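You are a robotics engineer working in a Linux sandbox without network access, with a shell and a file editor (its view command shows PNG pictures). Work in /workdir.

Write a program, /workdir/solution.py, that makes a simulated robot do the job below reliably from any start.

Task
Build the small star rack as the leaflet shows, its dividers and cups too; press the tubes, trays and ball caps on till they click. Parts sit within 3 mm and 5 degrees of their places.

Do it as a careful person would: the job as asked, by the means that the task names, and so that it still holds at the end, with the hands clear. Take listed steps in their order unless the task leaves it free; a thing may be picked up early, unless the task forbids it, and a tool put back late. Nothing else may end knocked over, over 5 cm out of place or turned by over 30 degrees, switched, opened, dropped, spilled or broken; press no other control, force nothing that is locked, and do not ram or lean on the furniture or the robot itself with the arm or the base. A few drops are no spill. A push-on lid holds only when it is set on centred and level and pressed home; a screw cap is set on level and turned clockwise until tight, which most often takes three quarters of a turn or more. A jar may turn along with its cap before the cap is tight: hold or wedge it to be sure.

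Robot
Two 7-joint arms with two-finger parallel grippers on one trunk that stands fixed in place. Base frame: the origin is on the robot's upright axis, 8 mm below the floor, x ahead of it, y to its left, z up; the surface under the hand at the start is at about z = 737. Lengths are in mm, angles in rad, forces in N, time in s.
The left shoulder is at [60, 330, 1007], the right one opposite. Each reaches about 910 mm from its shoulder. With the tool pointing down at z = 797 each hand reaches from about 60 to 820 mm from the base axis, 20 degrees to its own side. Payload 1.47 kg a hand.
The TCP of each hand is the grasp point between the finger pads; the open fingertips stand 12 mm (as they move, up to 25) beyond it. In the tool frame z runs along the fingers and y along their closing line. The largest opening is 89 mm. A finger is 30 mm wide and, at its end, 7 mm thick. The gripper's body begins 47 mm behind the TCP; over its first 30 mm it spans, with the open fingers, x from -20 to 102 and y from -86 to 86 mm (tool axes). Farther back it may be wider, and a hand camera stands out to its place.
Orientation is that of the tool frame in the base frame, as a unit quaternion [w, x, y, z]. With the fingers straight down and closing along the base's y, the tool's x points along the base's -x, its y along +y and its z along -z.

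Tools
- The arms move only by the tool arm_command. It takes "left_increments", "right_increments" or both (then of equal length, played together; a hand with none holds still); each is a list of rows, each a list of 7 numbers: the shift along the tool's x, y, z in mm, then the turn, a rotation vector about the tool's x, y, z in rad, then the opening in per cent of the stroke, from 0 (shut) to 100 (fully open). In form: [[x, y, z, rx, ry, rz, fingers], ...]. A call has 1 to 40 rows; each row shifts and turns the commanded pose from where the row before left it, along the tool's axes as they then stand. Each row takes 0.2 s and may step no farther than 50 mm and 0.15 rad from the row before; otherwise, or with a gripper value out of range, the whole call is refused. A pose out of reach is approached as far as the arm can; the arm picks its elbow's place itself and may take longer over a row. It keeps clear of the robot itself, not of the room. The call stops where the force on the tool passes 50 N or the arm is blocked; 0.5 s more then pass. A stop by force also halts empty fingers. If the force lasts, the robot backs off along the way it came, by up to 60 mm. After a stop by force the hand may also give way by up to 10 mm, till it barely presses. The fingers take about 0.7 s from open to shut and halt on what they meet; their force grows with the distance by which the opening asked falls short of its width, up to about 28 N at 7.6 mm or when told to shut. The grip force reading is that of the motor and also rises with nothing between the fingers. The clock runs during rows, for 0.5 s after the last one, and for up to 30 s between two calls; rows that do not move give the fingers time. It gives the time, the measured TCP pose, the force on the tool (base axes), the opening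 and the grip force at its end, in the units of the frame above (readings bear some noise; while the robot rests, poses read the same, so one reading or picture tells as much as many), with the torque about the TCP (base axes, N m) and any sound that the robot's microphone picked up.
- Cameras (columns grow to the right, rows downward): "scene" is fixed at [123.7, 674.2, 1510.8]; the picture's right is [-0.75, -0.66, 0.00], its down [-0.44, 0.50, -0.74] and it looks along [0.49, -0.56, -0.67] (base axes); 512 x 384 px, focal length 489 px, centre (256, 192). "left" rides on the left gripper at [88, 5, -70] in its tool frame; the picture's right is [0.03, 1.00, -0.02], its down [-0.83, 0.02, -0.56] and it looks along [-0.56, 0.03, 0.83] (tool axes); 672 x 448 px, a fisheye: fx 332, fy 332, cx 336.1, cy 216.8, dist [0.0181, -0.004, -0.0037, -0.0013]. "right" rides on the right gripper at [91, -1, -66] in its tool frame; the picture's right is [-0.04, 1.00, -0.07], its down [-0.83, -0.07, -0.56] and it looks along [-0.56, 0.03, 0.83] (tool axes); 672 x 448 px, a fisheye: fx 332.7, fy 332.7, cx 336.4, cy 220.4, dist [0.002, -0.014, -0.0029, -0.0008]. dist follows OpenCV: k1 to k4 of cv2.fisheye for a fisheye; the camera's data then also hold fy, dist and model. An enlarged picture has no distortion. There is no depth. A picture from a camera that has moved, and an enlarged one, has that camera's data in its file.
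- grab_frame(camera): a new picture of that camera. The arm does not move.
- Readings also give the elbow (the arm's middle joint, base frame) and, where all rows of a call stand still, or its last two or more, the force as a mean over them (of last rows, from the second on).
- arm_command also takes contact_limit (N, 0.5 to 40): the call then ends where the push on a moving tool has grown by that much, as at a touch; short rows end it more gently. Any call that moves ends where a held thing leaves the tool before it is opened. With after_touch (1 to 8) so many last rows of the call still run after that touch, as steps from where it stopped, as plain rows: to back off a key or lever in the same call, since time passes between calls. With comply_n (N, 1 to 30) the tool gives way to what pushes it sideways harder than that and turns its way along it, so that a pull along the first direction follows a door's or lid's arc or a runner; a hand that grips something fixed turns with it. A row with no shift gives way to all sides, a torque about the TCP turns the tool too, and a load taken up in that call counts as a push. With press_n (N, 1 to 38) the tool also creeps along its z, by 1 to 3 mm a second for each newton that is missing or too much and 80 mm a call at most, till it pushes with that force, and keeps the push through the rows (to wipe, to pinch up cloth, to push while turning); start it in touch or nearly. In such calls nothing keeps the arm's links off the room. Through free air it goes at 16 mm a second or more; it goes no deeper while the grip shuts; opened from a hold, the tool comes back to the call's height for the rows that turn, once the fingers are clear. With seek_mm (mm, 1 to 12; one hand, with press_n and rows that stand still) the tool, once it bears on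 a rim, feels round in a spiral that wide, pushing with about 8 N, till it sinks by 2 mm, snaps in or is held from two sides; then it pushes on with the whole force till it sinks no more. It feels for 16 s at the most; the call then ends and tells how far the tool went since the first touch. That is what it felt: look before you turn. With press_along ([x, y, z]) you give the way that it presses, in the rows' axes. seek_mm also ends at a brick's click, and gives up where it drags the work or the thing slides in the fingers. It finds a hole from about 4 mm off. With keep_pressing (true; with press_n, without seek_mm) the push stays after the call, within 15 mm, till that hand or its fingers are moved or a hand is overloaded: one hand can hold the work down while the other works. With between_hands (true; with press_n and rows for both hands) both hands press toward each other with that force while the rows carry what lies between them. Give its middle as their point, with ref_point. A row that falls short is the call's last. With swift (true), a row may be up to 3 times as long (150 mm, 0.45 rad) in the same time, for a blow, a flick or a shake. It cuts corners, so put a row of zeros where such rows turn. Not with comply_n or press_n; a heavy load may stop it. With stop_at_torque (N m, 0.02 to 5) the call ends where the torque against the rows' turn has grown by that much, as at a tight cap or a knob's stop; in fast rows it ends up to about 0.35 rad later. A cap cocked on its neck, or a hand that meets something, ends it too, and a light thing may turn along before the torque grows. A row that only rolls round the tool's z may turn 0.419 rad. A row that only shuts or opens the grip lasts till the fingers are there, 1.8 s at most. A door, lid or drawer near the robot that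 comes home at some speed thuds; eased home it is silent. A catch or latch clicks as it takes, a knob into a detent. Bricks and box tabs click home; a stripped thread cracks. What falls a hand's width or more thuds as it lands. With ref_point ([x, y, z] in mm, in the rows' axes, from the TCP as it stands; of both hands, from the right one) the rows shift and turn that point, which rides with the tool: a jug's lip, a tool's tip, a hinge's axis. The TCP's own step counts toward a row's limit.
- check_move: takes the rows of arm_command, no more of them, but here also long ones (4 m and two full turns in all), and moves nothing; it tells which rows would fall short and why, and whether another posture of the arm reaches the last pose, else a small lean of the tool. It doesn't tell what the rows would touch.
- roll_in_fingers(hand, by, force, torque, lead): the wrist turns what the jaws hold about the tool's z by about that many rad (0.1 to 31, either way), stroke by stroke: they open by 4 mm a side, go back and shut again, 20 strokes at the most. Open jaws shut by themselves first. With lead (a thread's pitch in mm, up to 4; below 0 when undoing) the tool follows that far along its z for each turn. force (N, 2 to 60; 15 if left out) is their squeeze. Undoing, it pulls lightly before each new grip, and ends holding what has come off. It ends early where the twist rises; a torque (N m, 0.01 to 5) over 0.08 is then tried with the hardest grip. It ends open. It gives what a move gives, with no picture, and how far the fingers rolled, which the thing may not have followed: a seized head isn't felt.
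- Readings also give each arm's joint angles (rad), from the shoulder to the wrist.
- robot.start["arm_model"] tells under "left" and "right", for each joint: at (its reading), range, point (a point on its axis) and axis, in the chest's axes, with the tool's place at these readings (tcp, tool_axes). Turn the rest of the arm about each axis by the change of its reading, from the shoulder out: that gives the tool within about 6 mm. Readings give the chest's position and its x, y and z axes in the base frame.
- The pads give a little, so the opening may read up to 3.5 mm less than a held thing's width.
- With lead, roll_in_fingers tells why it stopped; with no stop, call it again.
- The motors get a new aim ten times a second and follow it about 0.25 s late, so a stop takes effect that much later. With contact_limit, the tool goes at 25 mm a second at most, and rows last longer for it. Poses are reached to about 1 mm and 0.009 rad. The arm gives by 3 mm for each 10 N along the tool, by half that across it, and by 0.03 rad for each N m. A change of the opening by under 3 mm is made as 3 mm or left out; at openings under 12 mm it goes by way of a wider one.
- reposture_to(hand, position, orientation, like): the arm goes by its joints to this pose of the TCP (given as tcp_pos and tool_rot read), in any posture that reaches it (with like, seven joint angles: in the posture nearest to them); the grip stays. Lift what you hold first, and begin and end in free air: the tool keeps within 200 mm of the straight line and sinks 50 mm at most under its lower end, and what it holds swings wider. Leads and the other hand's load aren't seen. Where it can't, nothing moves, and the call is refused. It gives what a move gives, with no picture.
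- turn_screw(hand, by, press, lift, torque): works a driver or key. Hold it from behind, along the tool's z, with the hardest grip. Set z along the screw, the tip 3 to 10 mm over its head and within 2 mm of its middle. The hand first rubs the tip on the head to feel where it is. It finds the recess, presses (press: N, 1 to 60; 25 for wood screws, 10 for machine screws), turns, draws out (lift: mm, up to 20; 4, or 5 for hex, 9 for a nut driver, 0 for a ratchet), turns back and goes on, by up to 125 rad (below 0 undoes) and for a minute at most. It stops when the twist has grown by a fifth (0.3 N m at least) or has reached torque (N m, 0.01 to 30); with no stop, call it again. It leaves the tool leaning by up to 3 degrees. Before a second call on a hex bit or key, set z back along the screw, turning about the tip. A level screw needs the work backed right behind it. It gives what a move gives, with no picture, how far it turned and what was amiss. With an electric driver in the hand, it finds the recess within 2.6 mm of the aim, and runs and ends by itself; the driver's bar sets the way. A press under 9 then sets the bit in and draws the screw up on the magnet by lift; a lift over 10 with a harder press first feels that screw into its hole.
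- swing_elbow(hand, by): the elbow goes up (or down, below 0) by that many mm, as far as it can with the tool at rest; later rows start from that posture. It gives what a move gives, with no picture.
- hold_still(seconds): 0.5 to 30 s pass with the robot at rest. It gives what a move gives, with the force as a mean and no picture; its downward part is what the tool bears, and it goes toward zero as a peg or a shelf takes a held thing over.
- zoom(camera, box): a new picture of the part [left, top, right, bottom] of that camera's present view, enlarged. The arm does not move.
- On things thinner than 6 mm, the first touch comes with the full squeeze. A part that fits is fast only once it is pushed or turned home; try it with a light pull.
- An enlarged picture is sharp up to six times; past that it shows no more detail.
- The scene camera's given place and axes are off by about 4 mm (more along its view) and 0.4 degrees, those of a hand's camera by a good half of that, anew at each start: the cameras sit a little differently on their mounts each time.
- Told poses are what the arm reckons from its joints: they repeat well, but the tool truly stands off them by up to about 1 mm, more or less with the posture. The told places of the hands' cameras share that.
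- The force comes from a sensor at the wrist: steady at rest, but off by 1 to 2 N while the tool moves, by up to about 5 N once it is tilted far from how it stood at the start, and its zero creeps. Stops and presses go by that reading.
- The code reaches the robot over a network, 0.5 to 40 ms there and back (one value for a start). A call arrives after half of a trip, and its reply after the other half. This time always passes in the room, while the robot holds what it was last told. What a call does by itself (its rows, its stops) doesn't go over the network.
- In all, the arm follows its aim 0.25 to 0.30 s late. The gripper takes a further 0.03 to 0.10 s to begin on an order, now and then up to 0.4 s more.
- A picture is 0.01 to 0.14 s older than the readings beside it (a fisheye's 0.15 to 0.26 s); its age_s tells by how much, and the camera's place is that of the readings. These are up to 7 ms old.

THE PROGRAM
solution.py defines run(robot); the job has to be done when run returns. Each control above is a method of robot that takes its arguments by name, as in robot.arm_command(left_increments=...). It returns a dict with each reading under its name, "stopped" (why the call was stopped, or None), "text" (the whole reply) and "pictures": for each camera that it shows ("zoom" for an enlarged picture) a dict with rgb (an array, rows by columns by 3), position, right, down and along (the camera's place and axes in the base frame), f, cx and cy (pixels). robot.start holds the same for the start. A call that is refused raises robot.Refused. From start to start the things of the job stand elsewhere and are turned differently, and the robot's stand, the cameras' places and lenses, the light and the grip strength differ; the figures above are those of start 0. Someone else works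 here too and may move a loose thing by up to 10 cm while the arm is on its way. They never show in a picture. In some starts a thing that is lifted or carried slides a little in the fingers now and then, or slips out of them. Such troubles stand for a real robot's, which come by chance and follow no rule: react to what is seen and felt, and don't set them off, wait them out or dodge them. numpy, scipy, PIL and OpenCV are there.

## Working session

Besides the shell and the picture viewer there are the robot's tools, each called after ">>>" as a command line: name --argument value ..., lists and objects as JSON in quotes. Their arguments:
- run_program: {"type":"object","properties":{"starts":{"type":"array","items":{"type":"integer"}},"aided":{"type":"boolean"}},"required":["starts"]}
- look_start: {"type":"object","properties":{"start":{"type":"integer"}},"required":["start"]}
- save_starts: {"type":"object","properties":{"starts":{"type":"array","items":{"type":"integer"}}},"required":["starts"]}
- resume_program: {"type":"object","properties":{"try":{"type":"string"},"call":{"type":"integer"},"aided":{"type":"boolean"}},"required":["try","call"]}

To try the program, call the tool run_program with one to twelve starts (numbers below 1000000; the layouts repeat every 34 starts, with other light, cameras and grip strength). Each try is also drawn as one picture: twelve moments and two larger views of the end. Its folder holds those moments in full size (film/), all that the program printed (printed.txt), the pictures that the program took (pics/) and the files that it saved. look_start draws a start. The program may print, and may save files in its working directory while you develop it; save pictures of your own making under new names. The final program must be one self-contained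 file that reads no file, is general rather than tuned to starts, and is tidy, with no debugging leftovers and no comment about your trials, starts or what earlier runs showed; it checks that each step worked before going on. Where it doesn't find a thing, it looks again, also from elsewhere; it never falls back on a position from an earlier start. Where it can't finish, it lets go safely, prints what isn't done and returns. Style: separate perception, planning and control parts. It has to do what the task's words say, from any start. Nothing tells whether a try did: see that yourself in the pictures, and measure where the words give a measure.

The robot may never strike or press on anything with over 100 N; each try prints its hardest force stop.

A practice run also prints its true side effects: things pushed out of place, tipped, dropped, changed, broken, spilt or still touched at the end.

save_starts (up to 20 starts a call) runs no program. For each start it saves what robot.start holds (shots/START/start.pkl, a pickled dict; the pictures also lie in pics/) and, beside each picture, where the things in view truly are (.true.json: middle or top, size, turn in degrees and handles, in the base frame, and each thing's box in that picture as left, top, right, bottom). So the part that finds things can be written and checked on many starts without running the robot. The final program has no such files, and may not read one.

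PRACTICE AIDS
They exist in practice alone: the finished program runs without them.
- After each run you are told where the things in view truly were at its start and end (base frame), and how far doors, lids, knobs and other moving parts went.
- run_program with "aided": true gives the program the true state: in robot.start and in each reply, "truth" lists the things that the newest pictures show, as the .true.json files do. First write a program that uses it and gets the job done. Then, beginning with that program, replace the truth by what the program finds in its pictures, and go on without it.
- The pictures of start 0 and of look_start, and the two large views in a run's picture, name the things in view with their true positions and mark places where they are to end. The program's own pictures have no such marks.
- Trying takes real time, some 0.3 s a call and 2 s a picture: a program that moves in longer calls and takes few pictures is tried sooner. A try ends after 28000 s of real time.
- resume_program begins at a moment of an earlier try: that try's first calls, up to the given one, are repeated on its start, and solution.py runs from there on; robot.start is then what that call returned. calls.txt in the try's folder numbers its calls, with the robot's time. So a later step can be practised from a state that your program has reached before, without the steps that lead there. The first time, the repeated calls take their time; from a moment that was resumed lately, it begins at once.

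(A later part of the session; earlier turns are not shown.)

```bash
cd /workdir && cat src/75_skills.py
```

```text
# ======================================================================================
# CONTROL: looking, taking, putting and pressing
# ======================================================================================

# Half the width (mm) of an enlarged picture of each kind, and how far over its seat each first meets the rack.
CLOSE_UP = {"tray": 125, "divider": 75, "tube": 48, "cap": 32, "cup": 55}
ENTRY = {"tray": PEG, "divider": RIM - FLOOR_TOP, "tube": PEG, "cap": PEG, "cup": 16.0}
HOVER, SEATED = 16.0, 4.5
# The force (N) under which the chamfers guide each kind in, and where to aim, try after try, if they don't:
# along the pads, where the hand's camera is least sure, and across them.
GUIDING = {"tray": 7.0, "divider": 4.0, "tube": 10.0, "cap": 10.0, "cup": 4.0}
NUDGES = [(0, 0), (0, 0), (1.4, 0), (-1.4, 0), (0, 1), (0, -1), (0, 0), (3, 0), (-3, 0), (0, 0)]
# Where to press each push fit, one spot after the other till it clicks.
PRESS_SPOTS = {"tray": [(x, y, FLOOR_TOP) for x, y in ((0, 0), (25, 0), (-25, 0), (0, 18), (0, -18))],
               "tube": [Z * TUBE_LENGTH] * 3, "cap": [Z * (BALL_HEIGHT + BALL_RADIUS)] * 3}
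TOUCH, PRESS = 4.0, (14.0, 23.0, 31.0, 37.0, 42.0)


class Hands:
    """Both arms at work on a scene; one works while the other rests."""

    def __init__(self, robot, scene):
        self.scene = scene
        self.arms = [Arm(robot, side) for side in ("left", "right")]
        self.hint = scene.board[:3, 3]

    @property
    def loads(self):
        return [arm.load.part for arm in self.arms if arm.load]

    def terrain(self, without=None):
        return Terrain(self.scene.board, self.scene.others(without))

    def other(self, arm):
        return self.arms[arm is self.arms[0]]

    def rest(self, arm):
        if arm.busy:
            arm.follow(plan_route(arm, self.terrain(), arm.rest))
            if abs(arm.joints[2]) > 0.8:
                arm.unwind()
            if not arm.load and arm.asked < STROKE:
                arm.set_opening(STROKE)
            arm.busy = False

    def travel(self, arm, goal, opening=None, alone=True):
        """Brings a hand to a goal; an arm that can't get there, or winds itself up, starts anew from its rest pose."""
        if alone:
            self.rest(self.other(arm))
        for again in (False, True):
            if again:
                self.rest(arm)
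            route = plan_route(arm, self.terrain(), goal, opening)
            if len(route) < 4 or arm.can_follow(route):
                arm.busy = True
                if opening is not None:
                    arm.asked = opening
                arm.follow(route)
                if again or len(route) < 4 or not arm.wound:
                    return
        raise arm.failure(goal, "can't get to where it should go")

    def lift_clear(self, arm, least=0.0):
        """Goes straight up till the fingers, and what they hold, are over everything near them."""
        points = finger_points(round(arm.opening))
        if arm.load:
            points = np.vstack([points, apply(arm.load.held, HULLS[arm.load.part.kind])])
        rise = max(self.terrain().rise_in_transit(apply(arm.aim, points), 6) + 5, least)
        if rise > 1:
            arm.move(shifted(arm.aim, Z * min(rise, 90)), 9)

    def view_of(self, target, distance, way=-Z, spin=None):
        """Brings a camera to where it sees a target, from farther off if there is no room, and gives that arm."""
        try:
            arm, tool = plan_look(self.arms, self.terrain(), target, distance, way, spin)
        except Trouble:
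            if distance > 450:
                raise
            return self.view_of(target, distance + 50, way, spin)
        self.travel(arm, tool, None if arm.load else STROKE)
        return arm

    def survey(self):
        """Looks over the whole table, if need be once more from elsewhere, and finds the board and the parts."""
        spots = [(370, 340), (590, 360), (590, 120), (370, 110), (370, -110), (590, -120), (590, -360), (370, -340)]
        views = [self.view_of(np.array((x, y, BOARD_GUESS)), 360, spin=math.pi).look() for x, y in spots]
        board = find_board(views)
        if board.support < 0.6:
            views += [self.view_of(np.array((1.3 * x - 140, 1.2 * y, BOARD_GUESS)), 300).look() for x, y in spots[::-1]]
            board = find_board(views)
        if board.support < SURE:
            raise Trouble("the board is not to be seen")
        self.scene.board = shifted(board.at, Z * 1.5)
        self.scene.find(views)
        if not self.scene.parts:
            raise Trouble("no part is to be seen")
        self.scene.level_board()
        self.search(lambda: not self.scene.missing(), views, 6)

    def hidden_share(self, spot, way, parts):
        """How much of the ground round a spot some parts hide from a camera that looks along a way."""
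        blockers = Shape()
        for part in parts:
            blockers.add_solids(part.shape, part.at)
        return blockers.hides(spot + grid(steps(24, 12), steps(24, 12), [0]), spot - 300 * way).mean()

    def study(self, colour, spot):
        """Looks at a spot from several sides for a missing part of a colour; gives that part, or None."""
        ways = [-Z] + [unit((math.cos(side), math.sin(side), -1.3)) for side in np.arange(8) * math.pi / 4]
        views = []
        for _ in range(4):
            def cost(way):
                overlap = sum(max(0.9 - angle_between(way, spot - view.eye), 0) for view in views)
                return overlap + self.hidden_share(spot, way, self.scene.parts)

            ways.sort(key=cost)
            views.append(self.view_of(spot, 340 if (colour, "tray") in KIT else 240, ways.pop(0)).look())
        return self.scene.find_tumbled(views, self.loads, colour, spot)

    def search(self, found, views=(), most=12):
        """Looks, each time where least has been seen, till found() holds; tells whether it does."""
        scene, views, studied = self.scene, list(views), []
        for count in range(most):
            if found():
                break
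            spot = scene.least_seen(views, self.hint)
            ways = [-Z] + [unit((math.cos(side), math.sin(side), -1.3)) for side in count + np.arange(6)]
            way = min(ways, key=lambda way: self.hidden_share(spot, way, scene.built))
            if scene.built and count == 2:
                spot, way = scene.top_tray.middle, -Z
            try:
                views.append(self.view_of(spot, 330 if count % 3 < 2 else 250, way).look())
            except Trouble:
                views.append(self.view_of((spot + scene.board[:3, 3]) / 2, 380, way).look())
            scene.find(views[-8:], self.loads, spot, (230, 280))
            for colour, place in scene.sightings(views[-1], self.loads):
                wanted = not found() and any(colour == other for other, _ in scene.missing(self.loads))
                if wanted and len(studied) < 5 and all(length(place - other) > 45 for other in studied):
                    studied.append(place)
                    self.study(colour, place)
        return found()

    def examine(self, arm, part):
        """Fits a loose part from close by, and sees whether its neighbours are still where they were."""
        scene, wide = self.scene, arm.look()
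        scene.forget_moved(wide, part)
        if not scene.refit(part, wide if part.kind == "tray" else arm.look(part.middle, CLOSE_UP[part.kind] + 6)):
            scene.parts.remove(part)
            self.hint = part.middle
            for colour, place in scene.sightings(wide, self.loads):
                if colour == part.colour and length((place - part.middle)[:2]) < CLOSE_UP[part.kind] and self.study(colour, place):
                    break
            raise Trouble(f"the {part} does not lie as it seemed to")
        if scene.missing(self.loads):
            scene.find([wide], self.loads, part.middle, (200, 200))

    def side_views(self, arm, target, radius):
        """What the resting arm sees of a target at the rack, lined up by the top tray."""
        view, tray = self.other(arm).look(target, radius), self.scene.top_tray
        view.hand.add_solids(hand_shape(arm.opening, arm.mount), arm.at)
        return [view] if register(view.mask(self.scene.others(tray) + self.loads), tray.shape, tray.at) else []

    def look_at_load(self, arm, at_rack=False):
        """Measures how the hand holds its load and, at the rack, where that stands; tells whether the load was seen.

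        The hand's own camera sees a divider edge-on, and a cap from the side if it leans, so there the other arm helps."""
        load, part = arm.load, arm.load.part
        if arm.opening < 0.35 * min(load.grasp.width, 3):
            raise Slipped(arm)
        if part.kind == "cap" and arm.opening < 2 * SLEEVE_RADIUS - 3:
            load.lodge(arm.opening)
            return False
        part.at = arm.at @ load.held
        views = [arm.look()] + ([arm.look(part.middle - 8 * Z, CLOSE_UP[part.kind] + 6)] if part.kind in ROUND else [])
        if at_rack:
            self.see_rack(views)
            if part.kind == "divider" or (part.kind == "cap" and arm.at[2, 0] < -0.45):
                views[1:1] = self.side_views(arm, part.middle - 15 * Z, 100 if part.kind == "divider" else 70)
        fit = fit_held(load, [view.mask(self.scene.parts) for view in views])
        edge_on = part.kind == "divider" and load.grasp.width < SHOULDER and len(views) < 2
        if fit.support > SURE and not edge_on:
            load.held = inverse(views[0].tool) @ fit.at
        part.at = arm.at @ load.held
        return fit.support > SURE

    def grip(self, pick, part, origin):
        """Shuts the fingers on a part."""
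        arm = pick.arm
        arm.set_opening(0)
        arm.load = Load(part, pick.grasp, inverse(pick.tool) @ part.at, origin)
        if not pick.grasp.fits(arm.opening):
            slipped = Slipped(arm)
            arm.failures.append(pick.tool)
            arm.set_opening(min(max(pick.grasp.opening, arm.opening + 4), STROKE))
            raise slipped

    def pull_free(self, arm):
        """Lifts a load off gently, as the board would come along with one that is wedged; that is levered out."""
        start, at = arm.aim, arm.aim @ arm.load.held
        for side, force in ((0, 5), (1, 4), (-1, 4), (1, 7.5), (-1, 7.5)):
            pivot = at @ pose(Y * side * 50)
            tipped = pivot @ pose(axes=turn(X * -side * 11 * DEG)) @ inverse(pivot) @ start
            if not (side and arm.feel(tipped, force)) and not arm.feel(shifted(tipped, Z * 15), force):
                return
            arm.command(arm.line_to(start, 5))
        stuck = arm.failure(start, f"can't get the {arm.load.part} loose")
        self.let_go(arm)
        raise stuck

    def pick_up(self, part, goal, anyhow=False):
        """Takes a loose part so that it can go to a goal, if there is one, and gives the arm; None if no arm can do that."""
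        arm = None
        for _ in range(4):
            terrain = self.terrain(part)
            pick = plan_pick(self.arms, terrain, part, goal, open_grasps(self.arms, terrain, part) if anyhow else GRASPS[part.kind])
            if pick is None:
                return None
            fingers = apply(pick.tool, finger_points(round(pick.grasp.opening)))
            over = shifted(pick.tool, Z * max(APPROACH, terrain.top + TUBE_LENGTH + 12 - fingers[:, 2].min()))
            distance, angle = gap_between(pick.arm.aim, over)
            if pick.arm is arm and distance < 14 and angle < 0.3:
                break
            arm = pick.arm
            self.travel(arm, over, pick.grasp.opening)
            self.examine(arm, part)
        arm = pick.arm
        self.travel(arm, over, pick.grasp.opening)
        self.hint, part.examined, part.studied = part.middle, False, False
        way = [pick.tool @ pose(-Z * 20)] * bool(abs(pick.tool[2, 1]) > 0.15) + [pick.tool]
        if any(arm.feel(tool, TOUCH + 1) > 3.5 for tool in way):
            raise arm.failure(pick.tool, f"met something on its way to the {part}")
        if pick.grasp.by_the_tips and not arm.stopped:
            arm.feel(shifted(pick.tool, -Z * 5), TOUCH - 1, 1.5)
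        self.scene.parts.remove(part)
        self.grip(pick, part, part.at)
        self.pull_free(arm)
        self.lift_clear(arm)
        self.look_at_load(arm)
        if part.kind == "cap" and (safer := plan_retreat(arm, self.terrain(), self.scene.board)) is not None:
            self.travel(arm, safer)
        return arm

    def drag(self, part):
        """Slides a part, under shut fingertips, to where it has more room; tells whether there was a way to."""
        plan = plan_drag(self.arms, self.scene, part)
        if plan is None:
            return False
        arm, tool, move = plan
        self.travel(arm, shifted(tool, Z * (TUBE_LENGTH + 12)), 0)
        if arm.feel(shifted(tool, Z * 5), TOUCH) > 3.5 or not (arm.stopped or arm.feel(shifted(tool, -Z * 6), TOUCH - 1.5, 1.5)):
            raise arm.failure(tool, f"did not come down on the {part}")
        arm.wipe(move, TOUCH)
        self.lift_clear(arm)
        part.at, part.studied = shifted(part.at, move), False
        self.examine(self.view_of(part.middle, 210), part)
        return True

    def shove_rack(self, part):
        """Slides the rack away from a part that lies close to it; tells whether there was a way to."""
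        scene, plan = self.scene, plan_shove(self.arms, self.scene, part)
        if plan is None:
            return False
        arm, tool, move = plan
        self.travel(arm, shifted(tool, Z * TUBE_LENGTH), SHOVING_OPENING)
        if arm.feel(tool, TOUCH) > 3.5:
            raise arm.failure(tool, "met something on its way to the rack")
        left = arm.feel(shifted(tool, move + RUN_UP * unit(move)), 3 * TOUCH)
        scene.move_rack(shifted(scene.rack, max(length(move) - left, 0) * unit(move)))
        arm.move(shifted(arm.aim, -2 * RUN_UP * unit(move)))
        self.lift_clear(arm)
        part.examined = part.studied = False
        self.see_rack([self.view_of(scene.top_tray.middle, 280).look()])
        return True

    def hand_over(self, giver, goal):
        """Has the other hand take a load in such a way that it can go to a goal, and gives that arm."""
        taker, load = self.other(giver), giver.load
        tool, pick = plan_hand_over(giver, taker, self.terrain(), goal)
        self.rest(giver)
        self.travel(taker, pick.tool @ pose(-Z * STAND_OFF), pick.grasp.opening + 6)
        self.travel(giver, tool @ pose(-Z * STAND_OFF), alone=False)
        giver.move(tool)
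        before = tool @ load.held
        self.look_at_load(giver)
        pick.tool = load.part.at @ inverse(before) @ pick.tool
        try:
            taker.move(pick.tool @ pose(-Z * APPROACH))
            if taker.feel(pick.tool, TOUCH) > 3.5:
                raise taker.failure(pick.tool, f"met something on its way to the {load.part}")
            self.grip(pick, load.part, load.origin)
            giver.load = None
            giver.set_opening(load.grasp.opening)
        finally:
            for arm in (giver, taker):
                if not arm.load:
                    arm.move(arm.aim @ pose(-Z * STAND_OFF))
        self.rest(giver)
        return taker

    def carry_over(self, arm, goal, height):
        """Brings the load to a height over a goal."""
        tool = plan_put(arm, self.terrain(), goal)
        if tool is None:
            raise Trouble(f"the {arm.load.part} can't be put down as it is held")
        self.travel(arm, shifted(tool, Z * height))

    def tool_for(self, arm, goal):
        """The tool pose nearest to the present one that puts the load at a goal."""
        load = arm.load
        return nearest_like(load.part.kind, goal, arm.aim @ load.held) @ inverse(load.held)

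    def let_go(self, arm):
        """Opens the fingers and rises; the load is then part of the scene again."""
        load, arm.load = arm.load, None
        load.part.at = self.scene.come_to_rest(load.part.kind, arm.at @ load.held)
        self.scene.parts.append(load.part)
        arm.set_opening(load.grasp.opening)
        self.lift_clear(arm)

    def set_down(self, arm, goal):
        """Puts the load down on the board."""
        self.carry_over(arm, goal, TUBE_LENGTH + 14)
        self.look_at_load(arm)
        tool = self.tool_for(arm, goal)
        arm.move(shifted(tool, Z * (TUBE_LENGTH + 8)))
        self.hint = goal[:3, 3]
        if arm.feel(shifted(tool, Z * 5), TOUCH) > 8:
            raise Trouble(f"the {arm.load.part} met something on its way down")
        if not arm.stopped:
            arm.feel(shifted(tool, -Z * 5), TOUCH - 1.5, 1.5)
        self.let_go(arm)

    def abandon_load(self, arm):
        """Lowers a load, if there is one, till it rests on something, and lets go."""
        if arm.load:
            lowest = apply(arm.aim @ arm.load.held, HULLS[arm.load.part.kind])[:, 2].min()
            arm.busy = True
            arm.feel(shifted(arm.aim, Z * (self.scene.board[2, 3] - BOARD_THICKNESS - lowest)), TOUCH)
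            self.let_go(arm)

    def see_rack(self, views, without=None):
        """Fits the rack in some views; if it is not there, looks for it."""
        if not self.scene.fit_rack(views, self.loads, without):
            for way in (-Z, (0, 0.6, -1), (0, -0.6, -1)):
                if self.scene.find_rack(self.view_of(self.scene.top_tray.middle, 280, way).look()):
                    break
            raise RackMoved("the rack is not where it was")

    def enter(self, arm, tool, slack):
        """Lowers the load from over its seat toward a tool pose, and tells whether it got there but for some slack."""
        kind, clicks = arm.load.part.kind, arm.clicks
        arm.settle(shifted(tool, Z * (ENTRY[kind] + 2.5)))
        arm.feel(shifted(tool, Z * (2.5 if kind == "cap" else -1)), GUIDING[kind], 1.5)
        if arm.clicks > clicks and arm.stopped:
            arm.feel(shifted(tool, -Z), TOUCH, 1.5)
        return arm.clicks > clicks or arm.at[2, 3] - tool[2, 3] < slack

    def seat(self, arm, seat):
        """Lowers the load into its seat in the rack, and lets go."""
        scene, part, clicks = self.scene, arm.load.part, arm.clicks
        height = ENTRY[part.kind] + HOVER
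        self.carry_over(arm, scene.rack @ seat, height)
        for count, nudge in enumerate(NUDGES):
            if not self.look_at_load(arm, True):
                raise Trouble(f"the {part} is askew in the hand")
            tool = self.tool_for(arm, scene.rack @ seat)
            tool = shifted(tool, nudge @ unit(tool[:3, :2].T * (1, 1, 0)))
            distance, angle = gap_between(arm.aim, shifted(tool, Z * height))
            if distance > 8 or angle > 0.09:
                self.carry_over(arm, scene.rack @ seat, height)
            elif self.enter(arm, tool, SEATED + (2.7 if part.kind == "tube" and count else 0.5)):
                break
            else:
                arm.move(shifted(arm.aim, Z * (tool[2, 3] + height - arm.aim[2, 3])), 6)
        else:
            raise Trouble(f"the {part} does not go into its place")
        part.home = arm.clicks > clicks
        if part.kind in ROUND and not part.home:
            if not self.look_at_load(arm) or offset_between(part.kind, scene.rack @ seat, part.at) > 12:
                raise Trouble(f"the {part} has moved in the hand")
        part.seat = seat if part.kind in ROUND else inverse(scene.rack) @ nearest_like(part.kind, scene.rack @ seat, part.at)
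        self.let_go(arm)
        scene.move_rack(scene.rack)

    def check_seated(self, arm, part):
        """Looks whether a part sits at its seat; if in doubt, from more sides. One that does not is loose again."""
        scene, views = self.scene, [arm.look()]
        self.see_rack(views, None if part.kind == "tray" else part)
        if part.kind != "tray":
            views += self.side_views(arm, part.middle, 100)
        fit = scene.fit_seated(part, views)
        if fit.support > 0.55 and offset_between(part.kind, part.at, fit.at) < SEATED:
            return
        scene.parts.remove(part)
        self.hint = part.middle
        found = self.study(part.colour, part.middle)
        if not found or found.kind != part.kind or offset_between(part.kind, part.at, found.at) > SEATED:
            raise Trouble(f"the {part} did not stay in its place")
        scene.parts[scene.parts.index(found)] = part

    def press(self, part, spot):
        """Presses a spot of a part down with shut fingertips, and tells whether there was a click."""
        arm, tool = plan_press(self.arms, self.terrain(), apply(part.at, spot))
        self.travel(arm, shifted(tool, Z * 15), 0)
        before, clicks = apply(part.at, spot), arm.clicks
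        self.see_rack([arm.look()])
        tool = shifted(tool, apply(part.at, spot) - before)
        arm.move(shifted(tool, Z * 9), 5)
        idle = arm.force
        if arm.feel(shifted(tool, -Z * 6), TOUCH - 1, 2.0):
            arm.bear_down(PRESS, idle)
        arm.move(shifted(tool, Z * 15), 6)
        return arm.clicks > clicks

    def finish(self, part):
        """Presses a seated part home where it is a push fit, and checks it."""
        if not any(self.press(part, spot) for spot in PRESS_SPOTS.get(part.kind, [])):
            self.check_seated(next(arm for arm in self.arms if arm.busy), part)
        part.home = True
```

```bash
cd /workdir && cat src/80_job.py && cat dev/t_reach.py tmp/d.py
```

```text
# ======================================================================================
# THE JOB
# ======================================================================================

SPARE_TRIES = 12


class Job:
    def __init__(self, robot):
        self.scene = Scene()
        self.hands, self.site = Hands(robot, self.scene), None

    def open_seats(self, step):
        taken = [part.seat[:3, 3] for part in self.scene.built if step.takes(part)]
        return [seat for seat in step.seats if all(length(seat[:3, 3] - place) > 10 for place in taken)]

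    def done(self, step):
        return not self.open_seats(step) and all(part.home for part in self.scene.built if step.takes(part))

    def steps_for(self, part):
        """The steps still to be done that take such a part."""
        return [step for step in LEAFLET if step.takes(part) and not self.done(step)]

    def is_due(self, part):
        """Whether a part may go on the rack now."""
        return bool(self.scene.built) and next(step for step in LEAFLET if not self.done(step)).takes(part)

    def goal_for(self, part):
        """The next place in the rack that takes such a part."""
        return (self.scene.rack if self.scene.built else self.site) @ self.open_seats(self.steps_for(part)[0])[0]

    def candidates(self, step):
        """The loose parts that a step may take next, first those that have fallen on the rack; missing ones are looked for."""
        scene, hands = self.scene, self.hands
        if scene.missing():
            hands.search(lambda: not scene.missing(), most=3)
        if not hands.search(lambda: any(step.takes(part) for part in scene.loose)):
            raise Trouble(f"no {step.colour} {step.kind} is to be found")
        parts = [part for part in scene.loose if step.takes(part)]
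        return [part for part in parts if scene.bears(part)] or [part for part in parts if not part.waits] or parts

    def relay(self, part, later=None):
        """Moves a loose part to a spot from where it can go to the rack, also in a later terrain; tells whether it could."""
        hands = self.hands
        rest = plan_relay(hands.arms, self.scene, part, self.goal_for(part), later)
        arm = hands.pick_up(part, rest, True) if rest is not None or later is None else None
        if arm:
            self.put_aside(arm, rest)
        return bool(arm)

    def put_aside(self, arm, rest=None):
        """Puts a load down at a resting pose, or wherever there is room."""
        hands = self.hands
        if rest is None or plan_put(arm, hands.terrain(), rest) is None:
            rest = plan_unload(hands.arms, arm, self.scene, self.goal_for(arm.load.part))
        if rest is None:
            raise NoRoom(f"there is no room to put the {arm.load.part} down")
        hands.set_down(arm, rest)

    def make_room(self, part):
        """Frees a part that no hand can get at: takes a neighbour away, slides the rack away, or drags the part itself.

        While there are others of its kind, and it is not on the rack, it just waits till the board is emptier."""
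        scene, hands = self.scene, self.hands
        on_rack = scene.bears(part)
        if not on_rack and any(other is not part and str(other) == str(part) and not other.waits for other in scene.loose):
            part.waits = True
            raise Trouble(f"the {part} is hard to get at")
        blocker = find_blocker(hands.arms, scene, part)
        if blocker and self.relay(blocker, hands.terrain(blocker).fenced(part.middle, 70)):
            return
        if not (scene.built and not on_rack and hands.shove_rack(part)) and not hands.drag(part):
            scene.parts.remove(part)
            hands.hint = part.middle
            hands.study(part.colour, part.middle)
            raise Trouble(f"no hand can get at the {part}")

    def fetch(self, part, goal):
        """Takes a part for a goal, by way of the other hand or of stopovers if need be, and gives the arm that holds it."""
        hands = self.hands
        for _ in range(6):
            if tilt_of(part.at) > 0.5 and not part.examined:
                hands.examine(hands.view_of(part.middle, 210), part)
            arm = hands.pick_up(part, goal)
            if arm is None and part.kind == "divider":
                giver = hands.pick_up(part, None, True)
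                arm = giver and hands.hand_over(giver, goal)
            if arm:
                return arm
            if not self.relay(part):
                self.make_room(part)
        raise Trouble(f"the {part} can't be brought to its place")

    def terrain_before(self, step, rack):
        """The terrain as it will be when the last part of a step is fetched."""
        steps_done = LEAFLET[:LEAFLET.index(step) + 1]
        built = [Part(done.colour, done.kind, rack @ seat) for done in steps_done[:-1] for seat in done.seats]
        later = [part for part in self.scene.loose if not step.takes(part) and any(other.takes(part) for other in LEAFLET[len(steps_done):])]
        return Terrain(self.scene.board, built + later)

    def clear_round(self, rack, base):
        """Moves away the parts that are in the way of the rack, or that it would shut in as it grows."""
        for part in self.scene.loose:
            gap = outside_rack(rack[None], apply(part.at, HULLS[part.kind]))[0]
            if part is not base and part in self.scene.parts and gap < (8 if part.kind == "divider" and base else 130):
                step = self.steps_for(part)[0]
                later = self.terrain_before(step, rack)
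                if gap < 8 or not any(stays_in_reach(self.hands.arms, part, rack @ seat, later) for seat in step.seats):
                    try:
                        self.relay(part, later)
                    except Trouble as trouble:
                        self.recover(trouble)

    def lay_base(self, step):
        """Puts the base tray where the rack can be built."""
        hands, base = self.hands, self.candidates(step)[0]
        site = self.site = choose_site(hands.arms, self.scene, base)
        if gap_between(site, base.at)[0] > 0:
            self.clear_round(site, base)
            arm = self.fetch(base, site)
            hands.set_down(arm, site)
            hands.examine(arm, base)
        base.seat, base.home = pose(), True

    def add_part(self, step):
        """Builds one more part of a step in."""
        scene, hands = self.scene, self.hands
        part = next((part for part in scene.built if not part.home), None)
        holder = next((arm for arm in hands.arms if arm.load), None)
        if holder:
            part, seats = holder.load.part, self.open_seats(step)
            hands.seat(holder, min(seats, key=lambda seat: plan_put(holder, hands.terrain(), scene.rack @ seat) is None))
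        elif part is None:
            if step.kind == "tube" and len(self.open_seats(step)) == len(step.seats):
                self.clear_round(scene.rack, None)
            parts, seats = self.candidates(step), self.open_seats(step)
            laters = [self.terrain_before(later, scene.rack) for later in self.steps_for(parts[0])[1:]]
            i, j = choose_pair(hands.arms, scene, parts, [scene.rack @ seat for seat in seats], laters)
            part = parts[i]
            hands.seat(self.fetch(part, scene.rack @ seats[j]), seats[j])
        if not part.home:
            hands.finish(part)

    def recover(self, trouble):
        """Gets the hands clear after a trouble, and empty too, unless it is only the rack that has moved."""
        hands = self.hands
        if isinstance(trouble, Slipped):
            hands.hint = trouble.where
        for arm in hands.arms:
            if arm.busy:
                hands.lift_clear(arm)
        for arm in hands.arms:
            if arm.load and not (isinstance(trouble, (RackMoved, NoRoom)) and self.is_due(arm.load.part)):
                self.put_aside(arm)

    def persist(self, action, done):
        """Repeats an action till done() holds, and recovers from a few troubles on the way."""
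        trouble, spare = None, SPARE_TRIES
        while trouble or not done():
            try:
                if trouble:
                    self.recover(trouble)
                    trouble = None
                else:
                    action()
            except Trouble as new:
                trouble, spare = new, spare - 1
                if spare < 0:
                    raise
                print(f"Trying again: {new}.")

    def build(self):
        self.persist(self.hands.survey, lambda: self.scene.parts)
        for step in LEAFLET:
            action = self.lay_base if step is LEAFLET[0] else self.add_part
            self.persist(functools.partial(action, step), functools.partial(self.done, step))

    def leave(self):
        """Puts down whatever is still held, and takes both hands away."""
        hands = self.hands
        for arm in sorted(hands.arms, key=lambda arm: not arm.busy):
            for action in (hands.abandon_load, hands.rest, hands.lift_clear, hands.rest):
                try:
                    action(arm)
                except Trouble as trouble:
                    print(f"While leaving: {trouble}.")


def run(robot):
    job = Job(robot)
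    try:
        job.build()
    except Trouble as trouble:
        print(f"Stopped: {trouble}.")
    finally:
        job.leave()
    undone = [f"{number} ({step.colour} {step.kind})" for number, step in enumerate(LEAFLET, 1) if not job.done(step)]
    print("Steps not done: " + ", ".join(undone) if undone else "The rack is built.")


"""how often a randomly dropped part can be got at. usage: t_reach.py N|a-b kinds RUN:START..."""
import sys; ARG=sys.argv[1:]; sys.argv=['x']; __name__='m'
exec(open('/workdir/dev/mock.py').read())
import collections; P=builtins.print; C=collections.defaultdict(collections.Counter); ims=[]
slots=[(s,seat) for s in LEAFLET[1:] for seat in s.seats]
def advance(sc,a,b,skip=None):
    for s,seat in slots[a:b]:
        ps=[p for p in sc.loose if s.takes(p) and p is not skip]; p=min(ps,key=lambda p:length(p.middle-sc.rack[:3,3])) if s.kind=='divider' else ps[W['r'].integers(len(ps))]; was=p.middle; p.seat=seat; p.at=sc.rack@seat; p.home=True
        sc.parts.remove(p); sc.parts.append(p)
    return (p,was) if b>a else None
def setup(r,seed,kind):
    W.update(S=next(s for s in pickle.load(open(rundir(r)+'/fits.pkl','rb'))['states'].values() if any(p[4] for p in s['parts'])),out=[],t=0,lost=[],r=np.random.default_rng([seed,int(r.split(':')[1]),len(kind)]),flat=None)
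    job=W['job']=Job(Rob()); job.hands.survey(); sc=job.scene; sc.parts.sort(key=lambda p:p.colour!='pink'); sc.parts[0].seat=pose(); sc.parts[0].home=True; g=W['r']
    n=g.choice([k for k,(s,_) in enumerate(slots) if s.kind==kind]); p,was=advance(sc,0,n+1)
    sc.parts.remove(p); drop(p,was+max(g.uniform(-.5,.8),0)*(p.middle-was)+g.normal(0,50*(kind in ROUND),3)); p=W['lost'].pop(); t=Terrain(sc.board,sc.parts)
    if kind=='cap' and g.random()<.3:
        b=apply(p.at,BALL); at=pose((b[0],b[1],max(h for h,c in sc.floors(b[:2]) if c)+10.5),turn(Z*g.random()*7)@turn(Y*g.uniform(135,180)*DEG))@pose(-BALL)
        if t.rise(apply(at,SKINS[kind]),1)<1.5: p.at=at
    if kind=='divider' and g.random()<.25:
        side=sc.rack@level_pose(0,0,0,math.pi*(sc.rack[0,1]>0))
        for _ in range(50):
            a=g.uniform(25,65)*DEG; foot=side@level_pose(g.uniform(-80,80),68+44*math.sin(a),0,-math.pi/2); at=foot@pose(Z*1.5,turn(Y*a))
            if t.rise(apply(at,SKINS[kind]),1)<1: p.at=at; W['flat']=(p,foot@pose(Z*1.55,TIPPED)); break
    sc.parts.append(p); return job,p,n
_s2=Hands.shove_rack
def _shove(s,p):
    r=_s2(s,p)
    if r and W['flat']: p.at=W['flat'][1]; W['flat']=None
    return r
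Hands.shove_rack=_shove
if ARG:
 for kind in ARG[1].split(','):
  for r in ARG[2:]:
    for seed in range(*map(int,ARG[0].split('-'))):
        job,p,n=setup(r,seed,kind); h=job.hands; sc=job.scene; t0=time.time()
        try:
            try: job.fetch(p,sc.rack@slots[n][1])
            except Trouble as e:
                if not p.waits: raise
                m=max(k for k,(s,_) in enumerate(slots) if s.takes(p)); advance(sc,n,m,p); out('W'); job.fetch(p,sc.rack@slots[m][1])
            res=''.join(x[0] for x in W['out'] if x[0] in 'RHGWVv') or 'direct'
        except Trouble as e:
            t=h.terrain(p); at=p.at if not h.loads else [a.load.origin for a in h.arms if a.load][0]
            res='FAIL-'+''.join(x[0] for x in W['out'] if x[0] in 'RHGWVv')[-8:]; P(' ',r,seed,res,e)
            im=np.repeat((np.clip(t.fine-t.top+12,0,300)**.5*14).astype(np.uint8)[...,None],3,2); c=(apply(at,SKINS[kind])[:,:2]-MAP_CORNER).astype(int); im[c[:,0],c[:,1]]=(255,60,60); i,j=c.mean(0).astype(int)
            im=np.pad(im,((200,200),(200,200),(0,0)))[i:i+398,j:j+398][::-1,::-1].copy(); im=cv2.resize(im,(230,230),interpolation=cv2.INTER_AREA); cv2.putText(im,'%s s%d %s'%(r,seed,res[5:]),(2,12),0,.4,(255,255,0)); cv2.putText(im,str(at[:2,3].round()),(2,222),0,.4,(255,255,0)); ims.append(np.pad(im,((1,1),(1,1),(0,0))))
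        C[kind][res]+=1
  P(kind,dict(C[kind]),flush=True)
 if ims: save(os.environ.get('O','a.png'),ims[:18],min(6,len(ims)))
import sys; A0=sys.argv[1:]; sys.argv=['x']
exec(open('/workdir/dev/t_reach.py').read())
_pr=plan_relay
def plan_relay(arms,sc,p,*a):
    r=_pr(arms,sc,p,*a); P('  up',p.at[2,:3],p.middle.round(),'n',len(open_grasps(arms,Terrain(sc.board,sc.others(p)),p)),'->',None if r is None else (r[2,:3],r[:2,3].round())); return r
for a in A0[1:]:
    r,s=a.split('/'); job,p,n=setup(r,int(s),A0[0]); P(a,job.scene.rack[:2,3].round())
    try: job.fetch(p,job.scene.rack@slots[n][1])
    except Trouble as e: P(e)
```

```bash
cd /workdir && cat src/20_models.py src/55_terrain.py
```

```text
# ======================================================================================
# MODELS: the kit and the hand. A part's origin is the middle of its foot, its z points up.
# ======================================================================================

POSTS = np.array([(88.0, 60.0), (-88.0, 60.0), (-88.0, -60.0), (88.0, -60.0)])
PEG, FLOOR_TOP, RIM, TRAY_HEIGHT = 12.0, 16.0, 48.0, 60.0
SLOT_PITCH, RIB_TOP = 40.0, 44.0
TUBE_LENGTH, TUBE_RADIUS = 70.0, 8.0
TIER = RIM + TUBE_LENGTH - PEG
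BALL_HEIGHT, BALL_RADIUS, SLEEVE_RADIUS = 17.5, 10.5, 8.35
BALL = Z * BALL_HEIGHT
DIVIDER_HEIGHT = 43.0
CUP_HEIGHT, HOOK_GAP_X, HOOK_UNDERSIDE, HOOK_LIP = 46.0, -21.5, 43.0, 31.0
BOARD_HALF, BOARD_THICKNESS, BOARD_GUESS = np.array((175.0, 400.0)), 8.0, 737.0
STROKE = 88.8


def star(centre, across, up, outer, inner):
    return [centre + (inner if k % 2 else outer) * (math.sin(k * math.pi / 5) * across + math.cos(k * math.pi / 5) * up)
            for k in range(10)]


def rounded_rectangle(a, b, radius, centre=(0, 0, 0), first=X, second=Y):
    """Corners of a rounded rectangle with half sides a and b, starting on the side of +first."""
    corners = []
    for k, (u, v) in enumerate(((1, 1), (-1, 1), (-1, -1), (1, -1))):
        for angle in np.linspace(k, k + 1, 4) * math.pi / 2:
            corners.append(centre + (u * (a - radius) + radius * math.cos(angle)) * first
                           + (v * (b - radius) + radius * math.sin(angle)) * second)
    return corners


def tray_shape():
    shape = Shape().box((-88, 88), (-60, 60), (PEG, FLOOR_TOP))
    for x, y in POSTS:
        shape.rod(x, y, (PEG, RIM), 8).rod(x, y, (RIM, 58.5), 5).rod(x, y, (1.5, PEG), 5).rod(x, y, (0, TRAY_HEIGHT), 3.5, False)
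        for z, radius in ((1.5, 5), (PEG, 8), (RIM, 8), (58.5, 5), (TRAY_HEIGHT, 3.5)):
            shape.ring(x, y, z, radius)
    for side in (-1, 1):
        shape.box((-88, 88), (side * 58.5, side * 61.5), (PEG, RIM)).box((side * 86.5, side * 89.5), (-60, 60), (PEG, RIM))
        for out, z in ((-1.5, FLOOR_TOP), (-1.5, RIM), (1.5, RIM), (1.5, PEG)):
            shape.edge([(-80, side * (60 + out), z), (80, side * (60 + out), z)])
            shape.edge([(side * (88 + out), -52, z), (side * (88 + out), 52, z)])
        for out in (-1.5, 1.5):
            for x in (-60, -20, 20, 60):
                shape.edge(star(np.array((x, side * (60 + out), 32)), X, Z, 7.7, 3.3), True, 2.5)
            for y in (-33, 0, 33):
                shape.edge(star(np.array((side * (88 + out), y, 32)), Y, Z, 7.7, 3.3), True, 2.5)
        for x in (-SLOT_PITCH, 0, SLOT_PITCH):
            shape.box((x - 4.9, x + 4.9), (side * 53.5, side * 58.5), (FLOOR_TOP, RIB_TOP))
        for y in (-24.5, 24.5):
            shape.box((side * 86.5, side * 89.5), (y - 2.5, y + 2.5), (RIM, RIM + 4))
    for row in range(6):
        for column in range(7 - row % 2):
            centre = np.array((20 * (column - 3 + row % 2 / 2), 17.5 * (row - 2.5), FLOOR_TOP))
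            shape.edge(star(centre, X, Y, 5.2, 2.0), True, 1.8)
    return shape


def tube_shape():
    shape = Shape().rod(0, 0, (0, TUBE_LENGTH), TUBE_RADIUS)
    for z in (0, TUBE_LENGTH):
        shape.ring(0, 0, z, TUBE_RADIUS, 50).ring(0, 0, z, 6.1, 24).ring(0, 0, z + (0.1 if z == 0 else -0.1), 5.5, 16)
    return shape


def cap_shape():
    shape = Shape().rod(0, 0, (0, 12), SLEEVE_RADIUS).ball((0, 0, BALL_HEIGHT), BALL_RADIUS)
    return shape.ring(0, 0, 0, SLEEVE_RADIUS, 50).ring(0, 0, 0, 6.1, 24)


def divider_shape():
    half = [(56.5, 0), (57.9, 2), (57.9, 30), (20, 30), (15, DIVIDER_HEIGHT)]
    contour = half + [(-y, z) for y, z in half[::-1]]
    shape = Shape().box((-1.55, 1.55), (-57.9, 57.9), (0, 30)).box((-1.55, 1.55), (-15, 15), (30, DIVIDER_HEIGHT))
    shape.box((-1.55, 1.55), (-17.5, 17.5), (30, 36.5))
    for x in (-1.55, 1.55):
        shape.edge([(x, y, z) for y, z in contour], True)
    for y, z in contour:
        shape.edge([(-1.55, y, z), (1.55, y, z)])
    return shape


def cup_shape():
    """The hook is on the side of -x."""
    shape = Shape().box((-17.2, 17.2), (-26.3, 26.3), (0, 2))
    shape.edge(rounded_rectangle(19, 28, 5, Z * 45.3), True).edge(rounded_rectangle(17.2, 26.3, 3.5, Z * 45.5), True)
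    shape.edge(rounded_rectangle(19, 28, 5, Z * 1.2), True)
    for side in (-1, 1):
        shape.box((side * 17.2, side * 19), (-24, 24), (0, 45.5)).box((-15, 15), (side * 26.3, side * 28), (0, 45.5))
        shape.edge([(-24, side * 20, HOOK_LIP), (-24, side * 20, HOOK_UNDERSIDE), (-19.5, side * 20, HOOK_UNDERSIDE)])
        for end in (-1, 1):
            shape.solid((side * 16.8, end * 25.8, 22.75), (0.9, 2.6, 22.75), axes=turn(Z * side * end * math.pi / 4))
    shape.box((-26.6, -19), (-20, 20), (HOOK_UNDERSIDE, 45.5)).box((-26, -24), (-20, 20), (HOOK_LIP, HOOK_UNDERSIDE))
    shape.edge([(-20, -20, 45.5), (-26.6, -20, 45.5), (-26.6, 20, 45.5), (-20, 20, 45.5)])
    return shape.edge([(-26, -20, 43), (-26, -20, HOOK_LIP), (-26, 20, HOOK_LIP), (-26, 20, 43)])


def board_shape():
    """The board that the kit lies on; its origin is the middle of its top."""
    a, b = BOARD_HALF
    shape = Shape().box((-a, a), (-b, b), (-BOARD_THICKNESS, 0))
    return shape.edge([(a, b, 0), (-a, b, 0), (-a, -b, 0), (a, -b, 0)], True, 5.0)


def stands_shape():
    """The small blocks and pegs that are fixed to the board."""
    shape = Shape()
    for x, y in itertools.product((-85, -135), (-115, -35, 35, 115)):
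        shape.box((x - 10, x + 10), (y - 7, y + 7), (0, 13))
    for side, y in itertools.product((-1, 1), (195, 245, 295, 345)):
        shape.rod(-45, side * y, (0, 13), 6, False)
    return shape


SHAPES = {"tray": tray_shape(), "tube": tube_shape(), "cap": cap_shape(), "divider": divider_shape(), "cup": cup_shape()}
BOARD, STANDS = board_shape(), stands_shape()
SKINS = {kind: shape.skin(1.0) for kind, shape in SHAPES.items()}
HULLS = {kind: shape.skin(9.0) for kind, shape in SHAPES.items()}
ROUND = ("tube", "cap")
# The moves that bring each kind onto itself.
SYMMETRIES = {"tray": spins(2), "divider": spins(2), "cup": spins(1), "cap": spins(24),
              "tube": np.concatenate([spins(24), pose(Z * TUBE_LENGTH, turn(Y * math.pi)) @ spins(24)])}


def nearest_like(kind, goal, at):
    """Of the poses in which a part looks as it does at a goal, the one nearest to a given pose."""
    goal = max(goal @ SYMMETRIES[kind], key=lambda other: np.sum(other[:3, :3] * at[:3, :3]))
    return pose(goal[:3, 3], swing(at[:3, 2], goal[:3, 2]) @ at[:3, :3]) if kind in ROUND else goal


def offset_between(kind, a, b):
    """How far the most displaced point of a part is apart in two poses."""
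    return length(apply(nearest_like(kind, a, b), HULLS[kind]) - apply(b, HULLS[kind])).max()


class Step:
    """A step of the leaflet: parts of one colour and kind, and their seats in the frame of the base tray."""

    def __init__(self, colour, kind, tier, seats):
        self.colour, self.kind, self.tier = colour, kind, tier
        self.seats = [shifted(seat, Z * tier * TIER) for seat in seats]

    def takes(self, part):
        return (part.colour, part.kind) == (self.colour, self.kind)


ON_POSTS = [pose((x, y, RIM)) for x, y in POSTS]
IN_OUTER_SLOTS = [pose((x, 0, FLOOR_TOP)) for x in (-SLOT_PITCH, SLOT_PITCH)]
IN_MIDDLE_SLOT = [pose(Z * FLOOR_TOP)]
ON_SHORT_WALLS = [level_pose(0, 0, 0, yaw) @ pose((POSTS[0, 0] - HOOK_GAP_X, 0, RIM - HOOK_UNDERSIDE)) for yaw in (0, math.pi)]
LEAFLET = [
    Step("pink", "tray", 0, [pose()]),
    Step("purple", "divider", 0, IN_OUTER_SLOTS),
    Step("white", "tube", 0, ON_POSTS),
    Step("yellow", "tray", 1, [pose()]),
    Step("purple", "divider", 1, IN_MIDDLE_SLOT),
    Step("blue", "tube", 1, ON_POSTS),
    Step("orange", "tray", 2, [pose()]),
    Step("purple", "divider", 2, IN_MIDDLE_SLOT),
    Step("white", "cap", 2, ON_POSTS),
    Step("purple", "cup", 2, ON_SHORT_WALLS),
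]
# What the kit holds, with the parts that are easiest to tell apart first.
KIT = {("pink", "tray"): 1, ("yellow", "tray"): 1, ("orange", "tray"): 1, ("purple", "cup"): 2,
       ("blue", "tube"): 4, ("white", "tube"): 4, ("purple", "divider"): 4, ("white", "cap"): 4}


def fingertip(opening):
    """How far the fingertips stand beyond the TCP at an opening; they swing on 55 mm links."""
    return math.sqrt(55 ** 2 - (35.47 - (STROKE - opening) / 2) ** 2) - 30.04


def finger_shape(opening):
    """Both finger plates with their pads, in the tool frame."""
    shape, tip = Shape(), fingertip(opening)
    for side in (-1, 1):
        face, inner, outer = (side * (opening / 2 + depth) for depth in (0.0, 2.0, 7.0))
        shape.edge(rounded_rectangle(14.55, 20.4, 2.9, np.array((0, face, tip - 21.8)), X, Z), True)
        shape.box((-14.5, 14.5), (face, inner), (tip - 39.3, tip - 4.3)).box((-11.6, 11.6), (face, inner), (tip - 42.2, tip - 1.4))
        for y in (inner, outer):
            nose = rounded_rectangle(15.9, 21, 4, np.array((0, y, tip - 21)), X, Z)[:8]
            shape.edge([(15.9, y, tip - 40)] + nose + [(-15.9, y, tip - 40)])
        shape.box((-15.9, 15.9), (inner, outer), (tip - 42, tip - 4)).box((-11.9, 11.9), (inner, outer), (tip - 4, tip))
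        shape.box((-9.5, 9.5), (outer, side * (opening / 2 + 13.5)), (tip - 44, tip - 10))
        shape.flanks.append((np.array((11.9, inner, tip - 4)), np.array((11.9, outer, tip - 4)), 4.0))
    return shape


def hand_shape(opening, mount):
    """The whole hand as solids in the tool frame; mount is the pose of its camera there."""
    shape, tip = finger_shape(opening), fingertip(opening)
    elbow = np.array((44 + 0.42 * opening, -43 - 0.25 * opening))
    for side in (-1, 1):
        knuckle = np.array((opening / 2 + 11, tip - 44))
        span = elbow - knuckle
        centre = (knuckle + elbow) / 2
        shape.solid((0, side * centre[0], centre[1]), (14, length(span) / 2 + 9, 10),
                    axes=turn(X * side * math.atan2(span[1], span[0])))
    shape.box((-27, 27), (-52, 52), (-80, -47)).box((-35, 35), (-52, 52), (-148, -80)).box((-57, -34), (-18, 18), (-119, -77))
    shape.rod(0, 0, (-185, -148), 42, False).box((-12, 12), (-54, 54), (-175, -152))
    shape.solid(apply(mount, (0, 0, -14)), (13, 13, 12), axes=mount[:3, :3])
    return shape.solid((60, mount[1, 3], -103), (34, 6, 6), axes=turn(Y * -32 * DEG))


# ======================================================================================
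# PLANNING: room for the hand, and routes through free air
# ======================================================================================

class Trouble(Exception):
    """A step did not go as planned."""


class RackMoved(Trouble):
    """The rack is not where it was last seen."""


class NoRoom(Trouble):
    """A load can't be put aside."""


MAP_CORNER, MAP_SIZE = np.array((60, -800)), np.array((960, 1600))


def stamp(heights, points):
    cells = np.clip(np.rint(points[:, :2] - MAP_CORNER).astype(int), 0, MAP_SIZE - 1)
    np.maximum.at(heights.ravel(), cells @ (MAP_SIZE[1], 1), points[:, 2].astype(np.float32))


@functools.lru_cache(maxsize=2)
def ground(x, y, top, yaw):
    """Heights of the table and the board, with the leaflet behind the board and the things beside it fenced off."""
    board = level_pose(x, y, top, yaw)
    cells = grid(*[np.arange(corner, corner + size) for corner, size in zip(MAP_CORNER, MAP_SIZE)]).reshape(*MAP_SIZE, 2)
    local = (cells - (x, y)) @ board[:2, :2]
    heights = np.where((np.abs(local) <= BOARD_HALF).all(-1), 0.0, -BOARD_THICKNESS)
    heights += np.clip(2 * (local[..., 0] - BOARD_HALF[0] - 30), 0, 280) * (local[..., 1] > 50)
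    heights = np.where(np.abs(local[..., 1]) > BOARD_HALF[1] + 160, np.maximum(heights, 140), heights)
    heights = (heights + top).astype(np.float32)
    stamp(heights, apply(board, STANDS.skin(1.0)))
    return heights


class Terrain:
    """The height of whatever stands on the table, as seen from above."""

    def __init__(self, board, parts):
        self.top, self.widened = board[2, 3], {}
        self.fine = ground(*board[:3, 3], yaw_of(board)).copy()
        for part in parts:
            stamp(self.fine, apply(part.at, SKINS[part.kind]))

    def fenced(self, spot, reach):
        """The terrain with the ground round a spot marked as taken."""
        stamp(self.fine, (spot[0], spot[1], self.top + 2) + grid(steps(reach, 5), steps(reach, 5), [0]))
        return self

    def heights(self, points, margin):
        """The greatest height within a margin (mm) to the side of each point."""
        cell = 1 if margin < 10 else 4
        if margin not in self.widened:
            pooled = cv2.dilate(self.fine, np.ones((cell, cell)), anchor=(0, 0))[::cell, ::cell]
            reach = steps(round(margin / cell), 1)
            self.widened[margin] = cv2.dilate(pooled, (np.hypot(reach[:, None], reach) <= reach[-1] + 0.3).astype(np.uint8))
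        rows, columns = (np.clip(points[..., k] - MAP_CORNER[k] + 0.5, 0, MAP_SIZE[k] - 1).astype(int) // cell for k in (0, 1))
        return self.widened[margin][rows, columns]

    def rise(self, points, margin):
        """By how much each set of points has to rise to be over everything within a margin to the side."""
        return (self.heights(points, margin) - points[..., 2]).max(-1)

    def rise_in_transit(self, points, margin):
        """The same with that margin below too, and high enough to pass over a tube that stands anywhere."""
        return np.maximum(self.rise(points, margin), self.top + TUBE_LENGTH - points[..., 2].min(-1)) + margin


@functools.lru_cache(maxsize=None)
def finger_points(opening):
    return finger_shape(opening).skin(5.5)


@functools.lru_cache(maxsize=None)
def hand_points(arm, opening):
    """Points on the fingers, and on the rest of the hand, in the tool frame."""
    body = hand_shape(opening, arm.mount).skin(13.0)
    return finger_points(opening), body[finger_shape(opening).distance(body) > 0.5]


ARM_RADIUS = 56
# How far the fingers, the wrist and the camera may go over to the other arm's side; near the trunk it is less.
FAR_SIDE, NEAR_TRUNK = np.array((330, 270, 330)), 470
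# Margins to the side (mm), each with the cost of having less.
FINGER_ROOM = ((2, np.inf), (4, 1.0), (8, 0.3))
BODY_ROOM = ((6, np.inf), (16, 0.7), (28, 0.2))
ARM_ROOM = ((ARM_RADIUS, np.inf), (ARM_RADIUS + 28, 0.7))


def rate(arm, terrain, tools, opening, lift=0.0):
    """A cost for going down to each tool pose from a little above: infinite where the arm can't or has no room."""
    slant = np.abs(tools[:, 2, 1])
    cost = np.minimum(22 * slant ** 2, 8 * slant)
    cost[(tools[:, 2, 2] > -0.45) | (slant > 0.75) | (length(tools[:, :3, 3] - arm.chain.shoulder) > 930)] = np.inf
    ahead, aside, _ = apply_each(tools, np.array([0 * Z, -250 * Z, arm.mount[:3, 3]])).T
    spare = (FAR_SIDE[:, None] - np.maximum(NEAR_TRUNK - ahead, 0) + np.sign(arm.chain.shoulder[1]) * aside).min(0)
    cost += np.where(spare < 0, np.inf, (np.maximum(110 - spare, 0) / 70) ** 2)
    for failed in arm.failures:
        cost += 4 * (length((tools - failed)[:, :2, 3]) < 40) * (np.sum(tools[:, :3, :3] * failed[:3, :3], (1, 2)) > 2.85)
    for points, levels, below in zip(hand_points(arm, round(opening)), (FINGER_ROOM, BODY_ROOM), (0, 1)):
        open_ = np.flatnonzero(np.isfinite(cost))
        placed = apply_each(tools[open_], points)
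        for margin, penalty in levels:
            cost[open_[terrain.rise(placed, margin) + max(below * margin, 0.7) > 0]] += penalty
    open_ = np.flatnonzero(np.isfinite(cost))
    if len(open_):
        strain, links, joints = arm.chain.strain(np.concatenate([tools[open_], shifted(tools[open_], Z * lift)]))
        cost[open_] += strain.reshape(2, -1).max(0) + 0.08 * np.abs(joints[:len(open_), 6] - arm.joints[6])
        for margin, penalty in ARM_ROOM:
            cost[open_[terrain.rise(links[:len(open_)], margin) + margin > 0]] += penalty
    return cost


def upper_hull(xs, ys):
    """The lowest concave curve that lies over the points, at their xs."""
    hull = []
    for x, y in zip(xs, ys):
        while len(hull) > 1 and (hull[-1][0] - hull[-2][0]) * (y - hull[-2][1]) >= (hull[-1][1] - hull[-2][1]) * (x - hull[-2][0]):
            hull.pop()
        hull.append((x, y))
    return np.interp(xs, *np.transpose(hull))


def resample(poses, marks, count):
    """So many poses along a path, evenly spaced by the marks that its poses bear; the first pose is left out."""
    places = np.interp(np.linspace(0, marks[-1], count + 1)[1:], marks, np.arange(len(poses)))
    firsts = np.minimum(places.astype(int), len(poses) - 2)
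    return [between(poses[first], poses[first + 1], place - first) for first, place in zip(firsts, places)]


def mileage(poses):
    """How far the hand's outer parts have gone at each pose of a path."""
    gaps = np.array([gap_between(a, b) for a, b in zip(poses, poses[1:])])
    return np.r_[0, np.cumsum(np.maximum(gaps[:, 0], 300 * gaps[:, 1]) + 1e-6)]


# Margins (mm) of a route, each with the longest row that keeps within it and with how far from the ends it holds.
PACES = ((6, 8.0, -1), (12, 20.0, 20), (24, 42.0, 55))


def arc_over(terrain, body, start, goal, spins, via, extra):
    """A path that turns the tool evenly, bends toward a via point, and arches over what is in its way."""
    corners = [start[:3, 3], (start[:3, 3] + goal[:3, 3]) / 2 + via, goal[:3, 3]]
    flat = length(np.diff(corners, axis=0)[:, :2]).sum()
    span = flat + 150 * (abs(spins[1] - spins[0]) + angle_between(start[:3, 2], goal[:3, 2]))
    shares = np.linspace(0, 1, math.ceil(span / 8) + 2)
    tools = np.array([pose((1 - s) ** 2 * corners[0] + 2 * s * (1 - s) * corners[1] + s * s * corners[2],
                           tool_axes((1 - s) * start[:3, 2] + s * goal[:3, 2], (1 - s) * spins[0] + s * spins[1])) for s in shares])
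    placed, from_ends = apply_each(tools, body), span * np.minimum(shares, 1 - shares)
    rise = np.max([terrain.rise_in_transit(placed, margin) * (from_ends > far) for margin, _, far in PACES], 0)
    rise = np.maximum(rise, 0) + extra * (from_ends > 0)
    tools[:, 2, 3] = upper_hull(shares, tools[:, 2, 3] + rise)
    path = [start, *tools, goal]
    marks = mileage(path)
    return np.array([start] + resample(path, marks, math.ceil(marks[-1] / 7)))


def plan_route(arm, terrain, goal, opening=None):
    """Poses, one to a row, that take the hand and its load to a goal; the rows are short where there is little room."""
    body = np.vstack([hand_shape(width, arm.mount).skin(16.0) for width in {arm.opening, arm.opening if opening is None else opening}]
                     + ([apply(arm.load.held, HULLS[arm.load.part.kind])] if arm.load else []))
    spins = arm.chain.winding(arm.aim, arm.joints[6]), arm.chain.winding(goal, arm.chain.solve(goal[None])[0][0, 6])
    inward = unit((arm.chain.shoulder - (arm.aim[:3, 3] + goal[:3, 3]) / 2) * (1, 1, 0))
    vias = [(0 * X, 0), (160 * inward, 0), (-200 * X, 0), (360 * inward, 0), (-400 * X, 0), (0 * X, 70), (260 * inward, 70), (-160 * inward, 0)]
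    best_cost, best = np.inf, None
    for via, extra in vias:
        path = arc_over(terrain, body, arm.aim, goal, spins, via, extra)
        strain, links, _ = arm.chain.strain(path[::3], 6)
        inner = slice(1, -1) if len(strain) > 2 else slice(None)
        tight = sum((terrain.rise(links[inner], radius) + radius > 0).any() for radius in (ARM_RADIUS, ARM_RADIUS - 16))
        cost = min(strain[inner].max(), 60) + 30 * tight + len(path) / 40
        if cost < best_cost:
            best_cost, best = cost, path
        if not tight and strain[inner].max() < max(strain[0], strain[-1]) + 1 and path[:, 2, 3].max() < path[[0, -1], 2, 3].max() + 120:
            break
    if best_cost >= 60:
        raise arm.failure(goal, "has no way to where it should go")
    placed, marks = apply_each(best, body), mileage(best)
    pace = np.max([np.where(terrain.rise_in_transit(placed, margin) < 2, row, PACES[0][1]) for margin, row, _ in PACES], 0)
    pace = np.minimum(ndimage.minimum_filter1d(pace, 7), 8 + 0.7 * np.minimum(marks + 10, marks[-1] - marks))
    times = np.r_[0, np.cumsum(np.diff(marks) / np.minimum(pace[1:], pace[:-1]))]
    return resample(best, times, math.ceil(times[-1]))
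```

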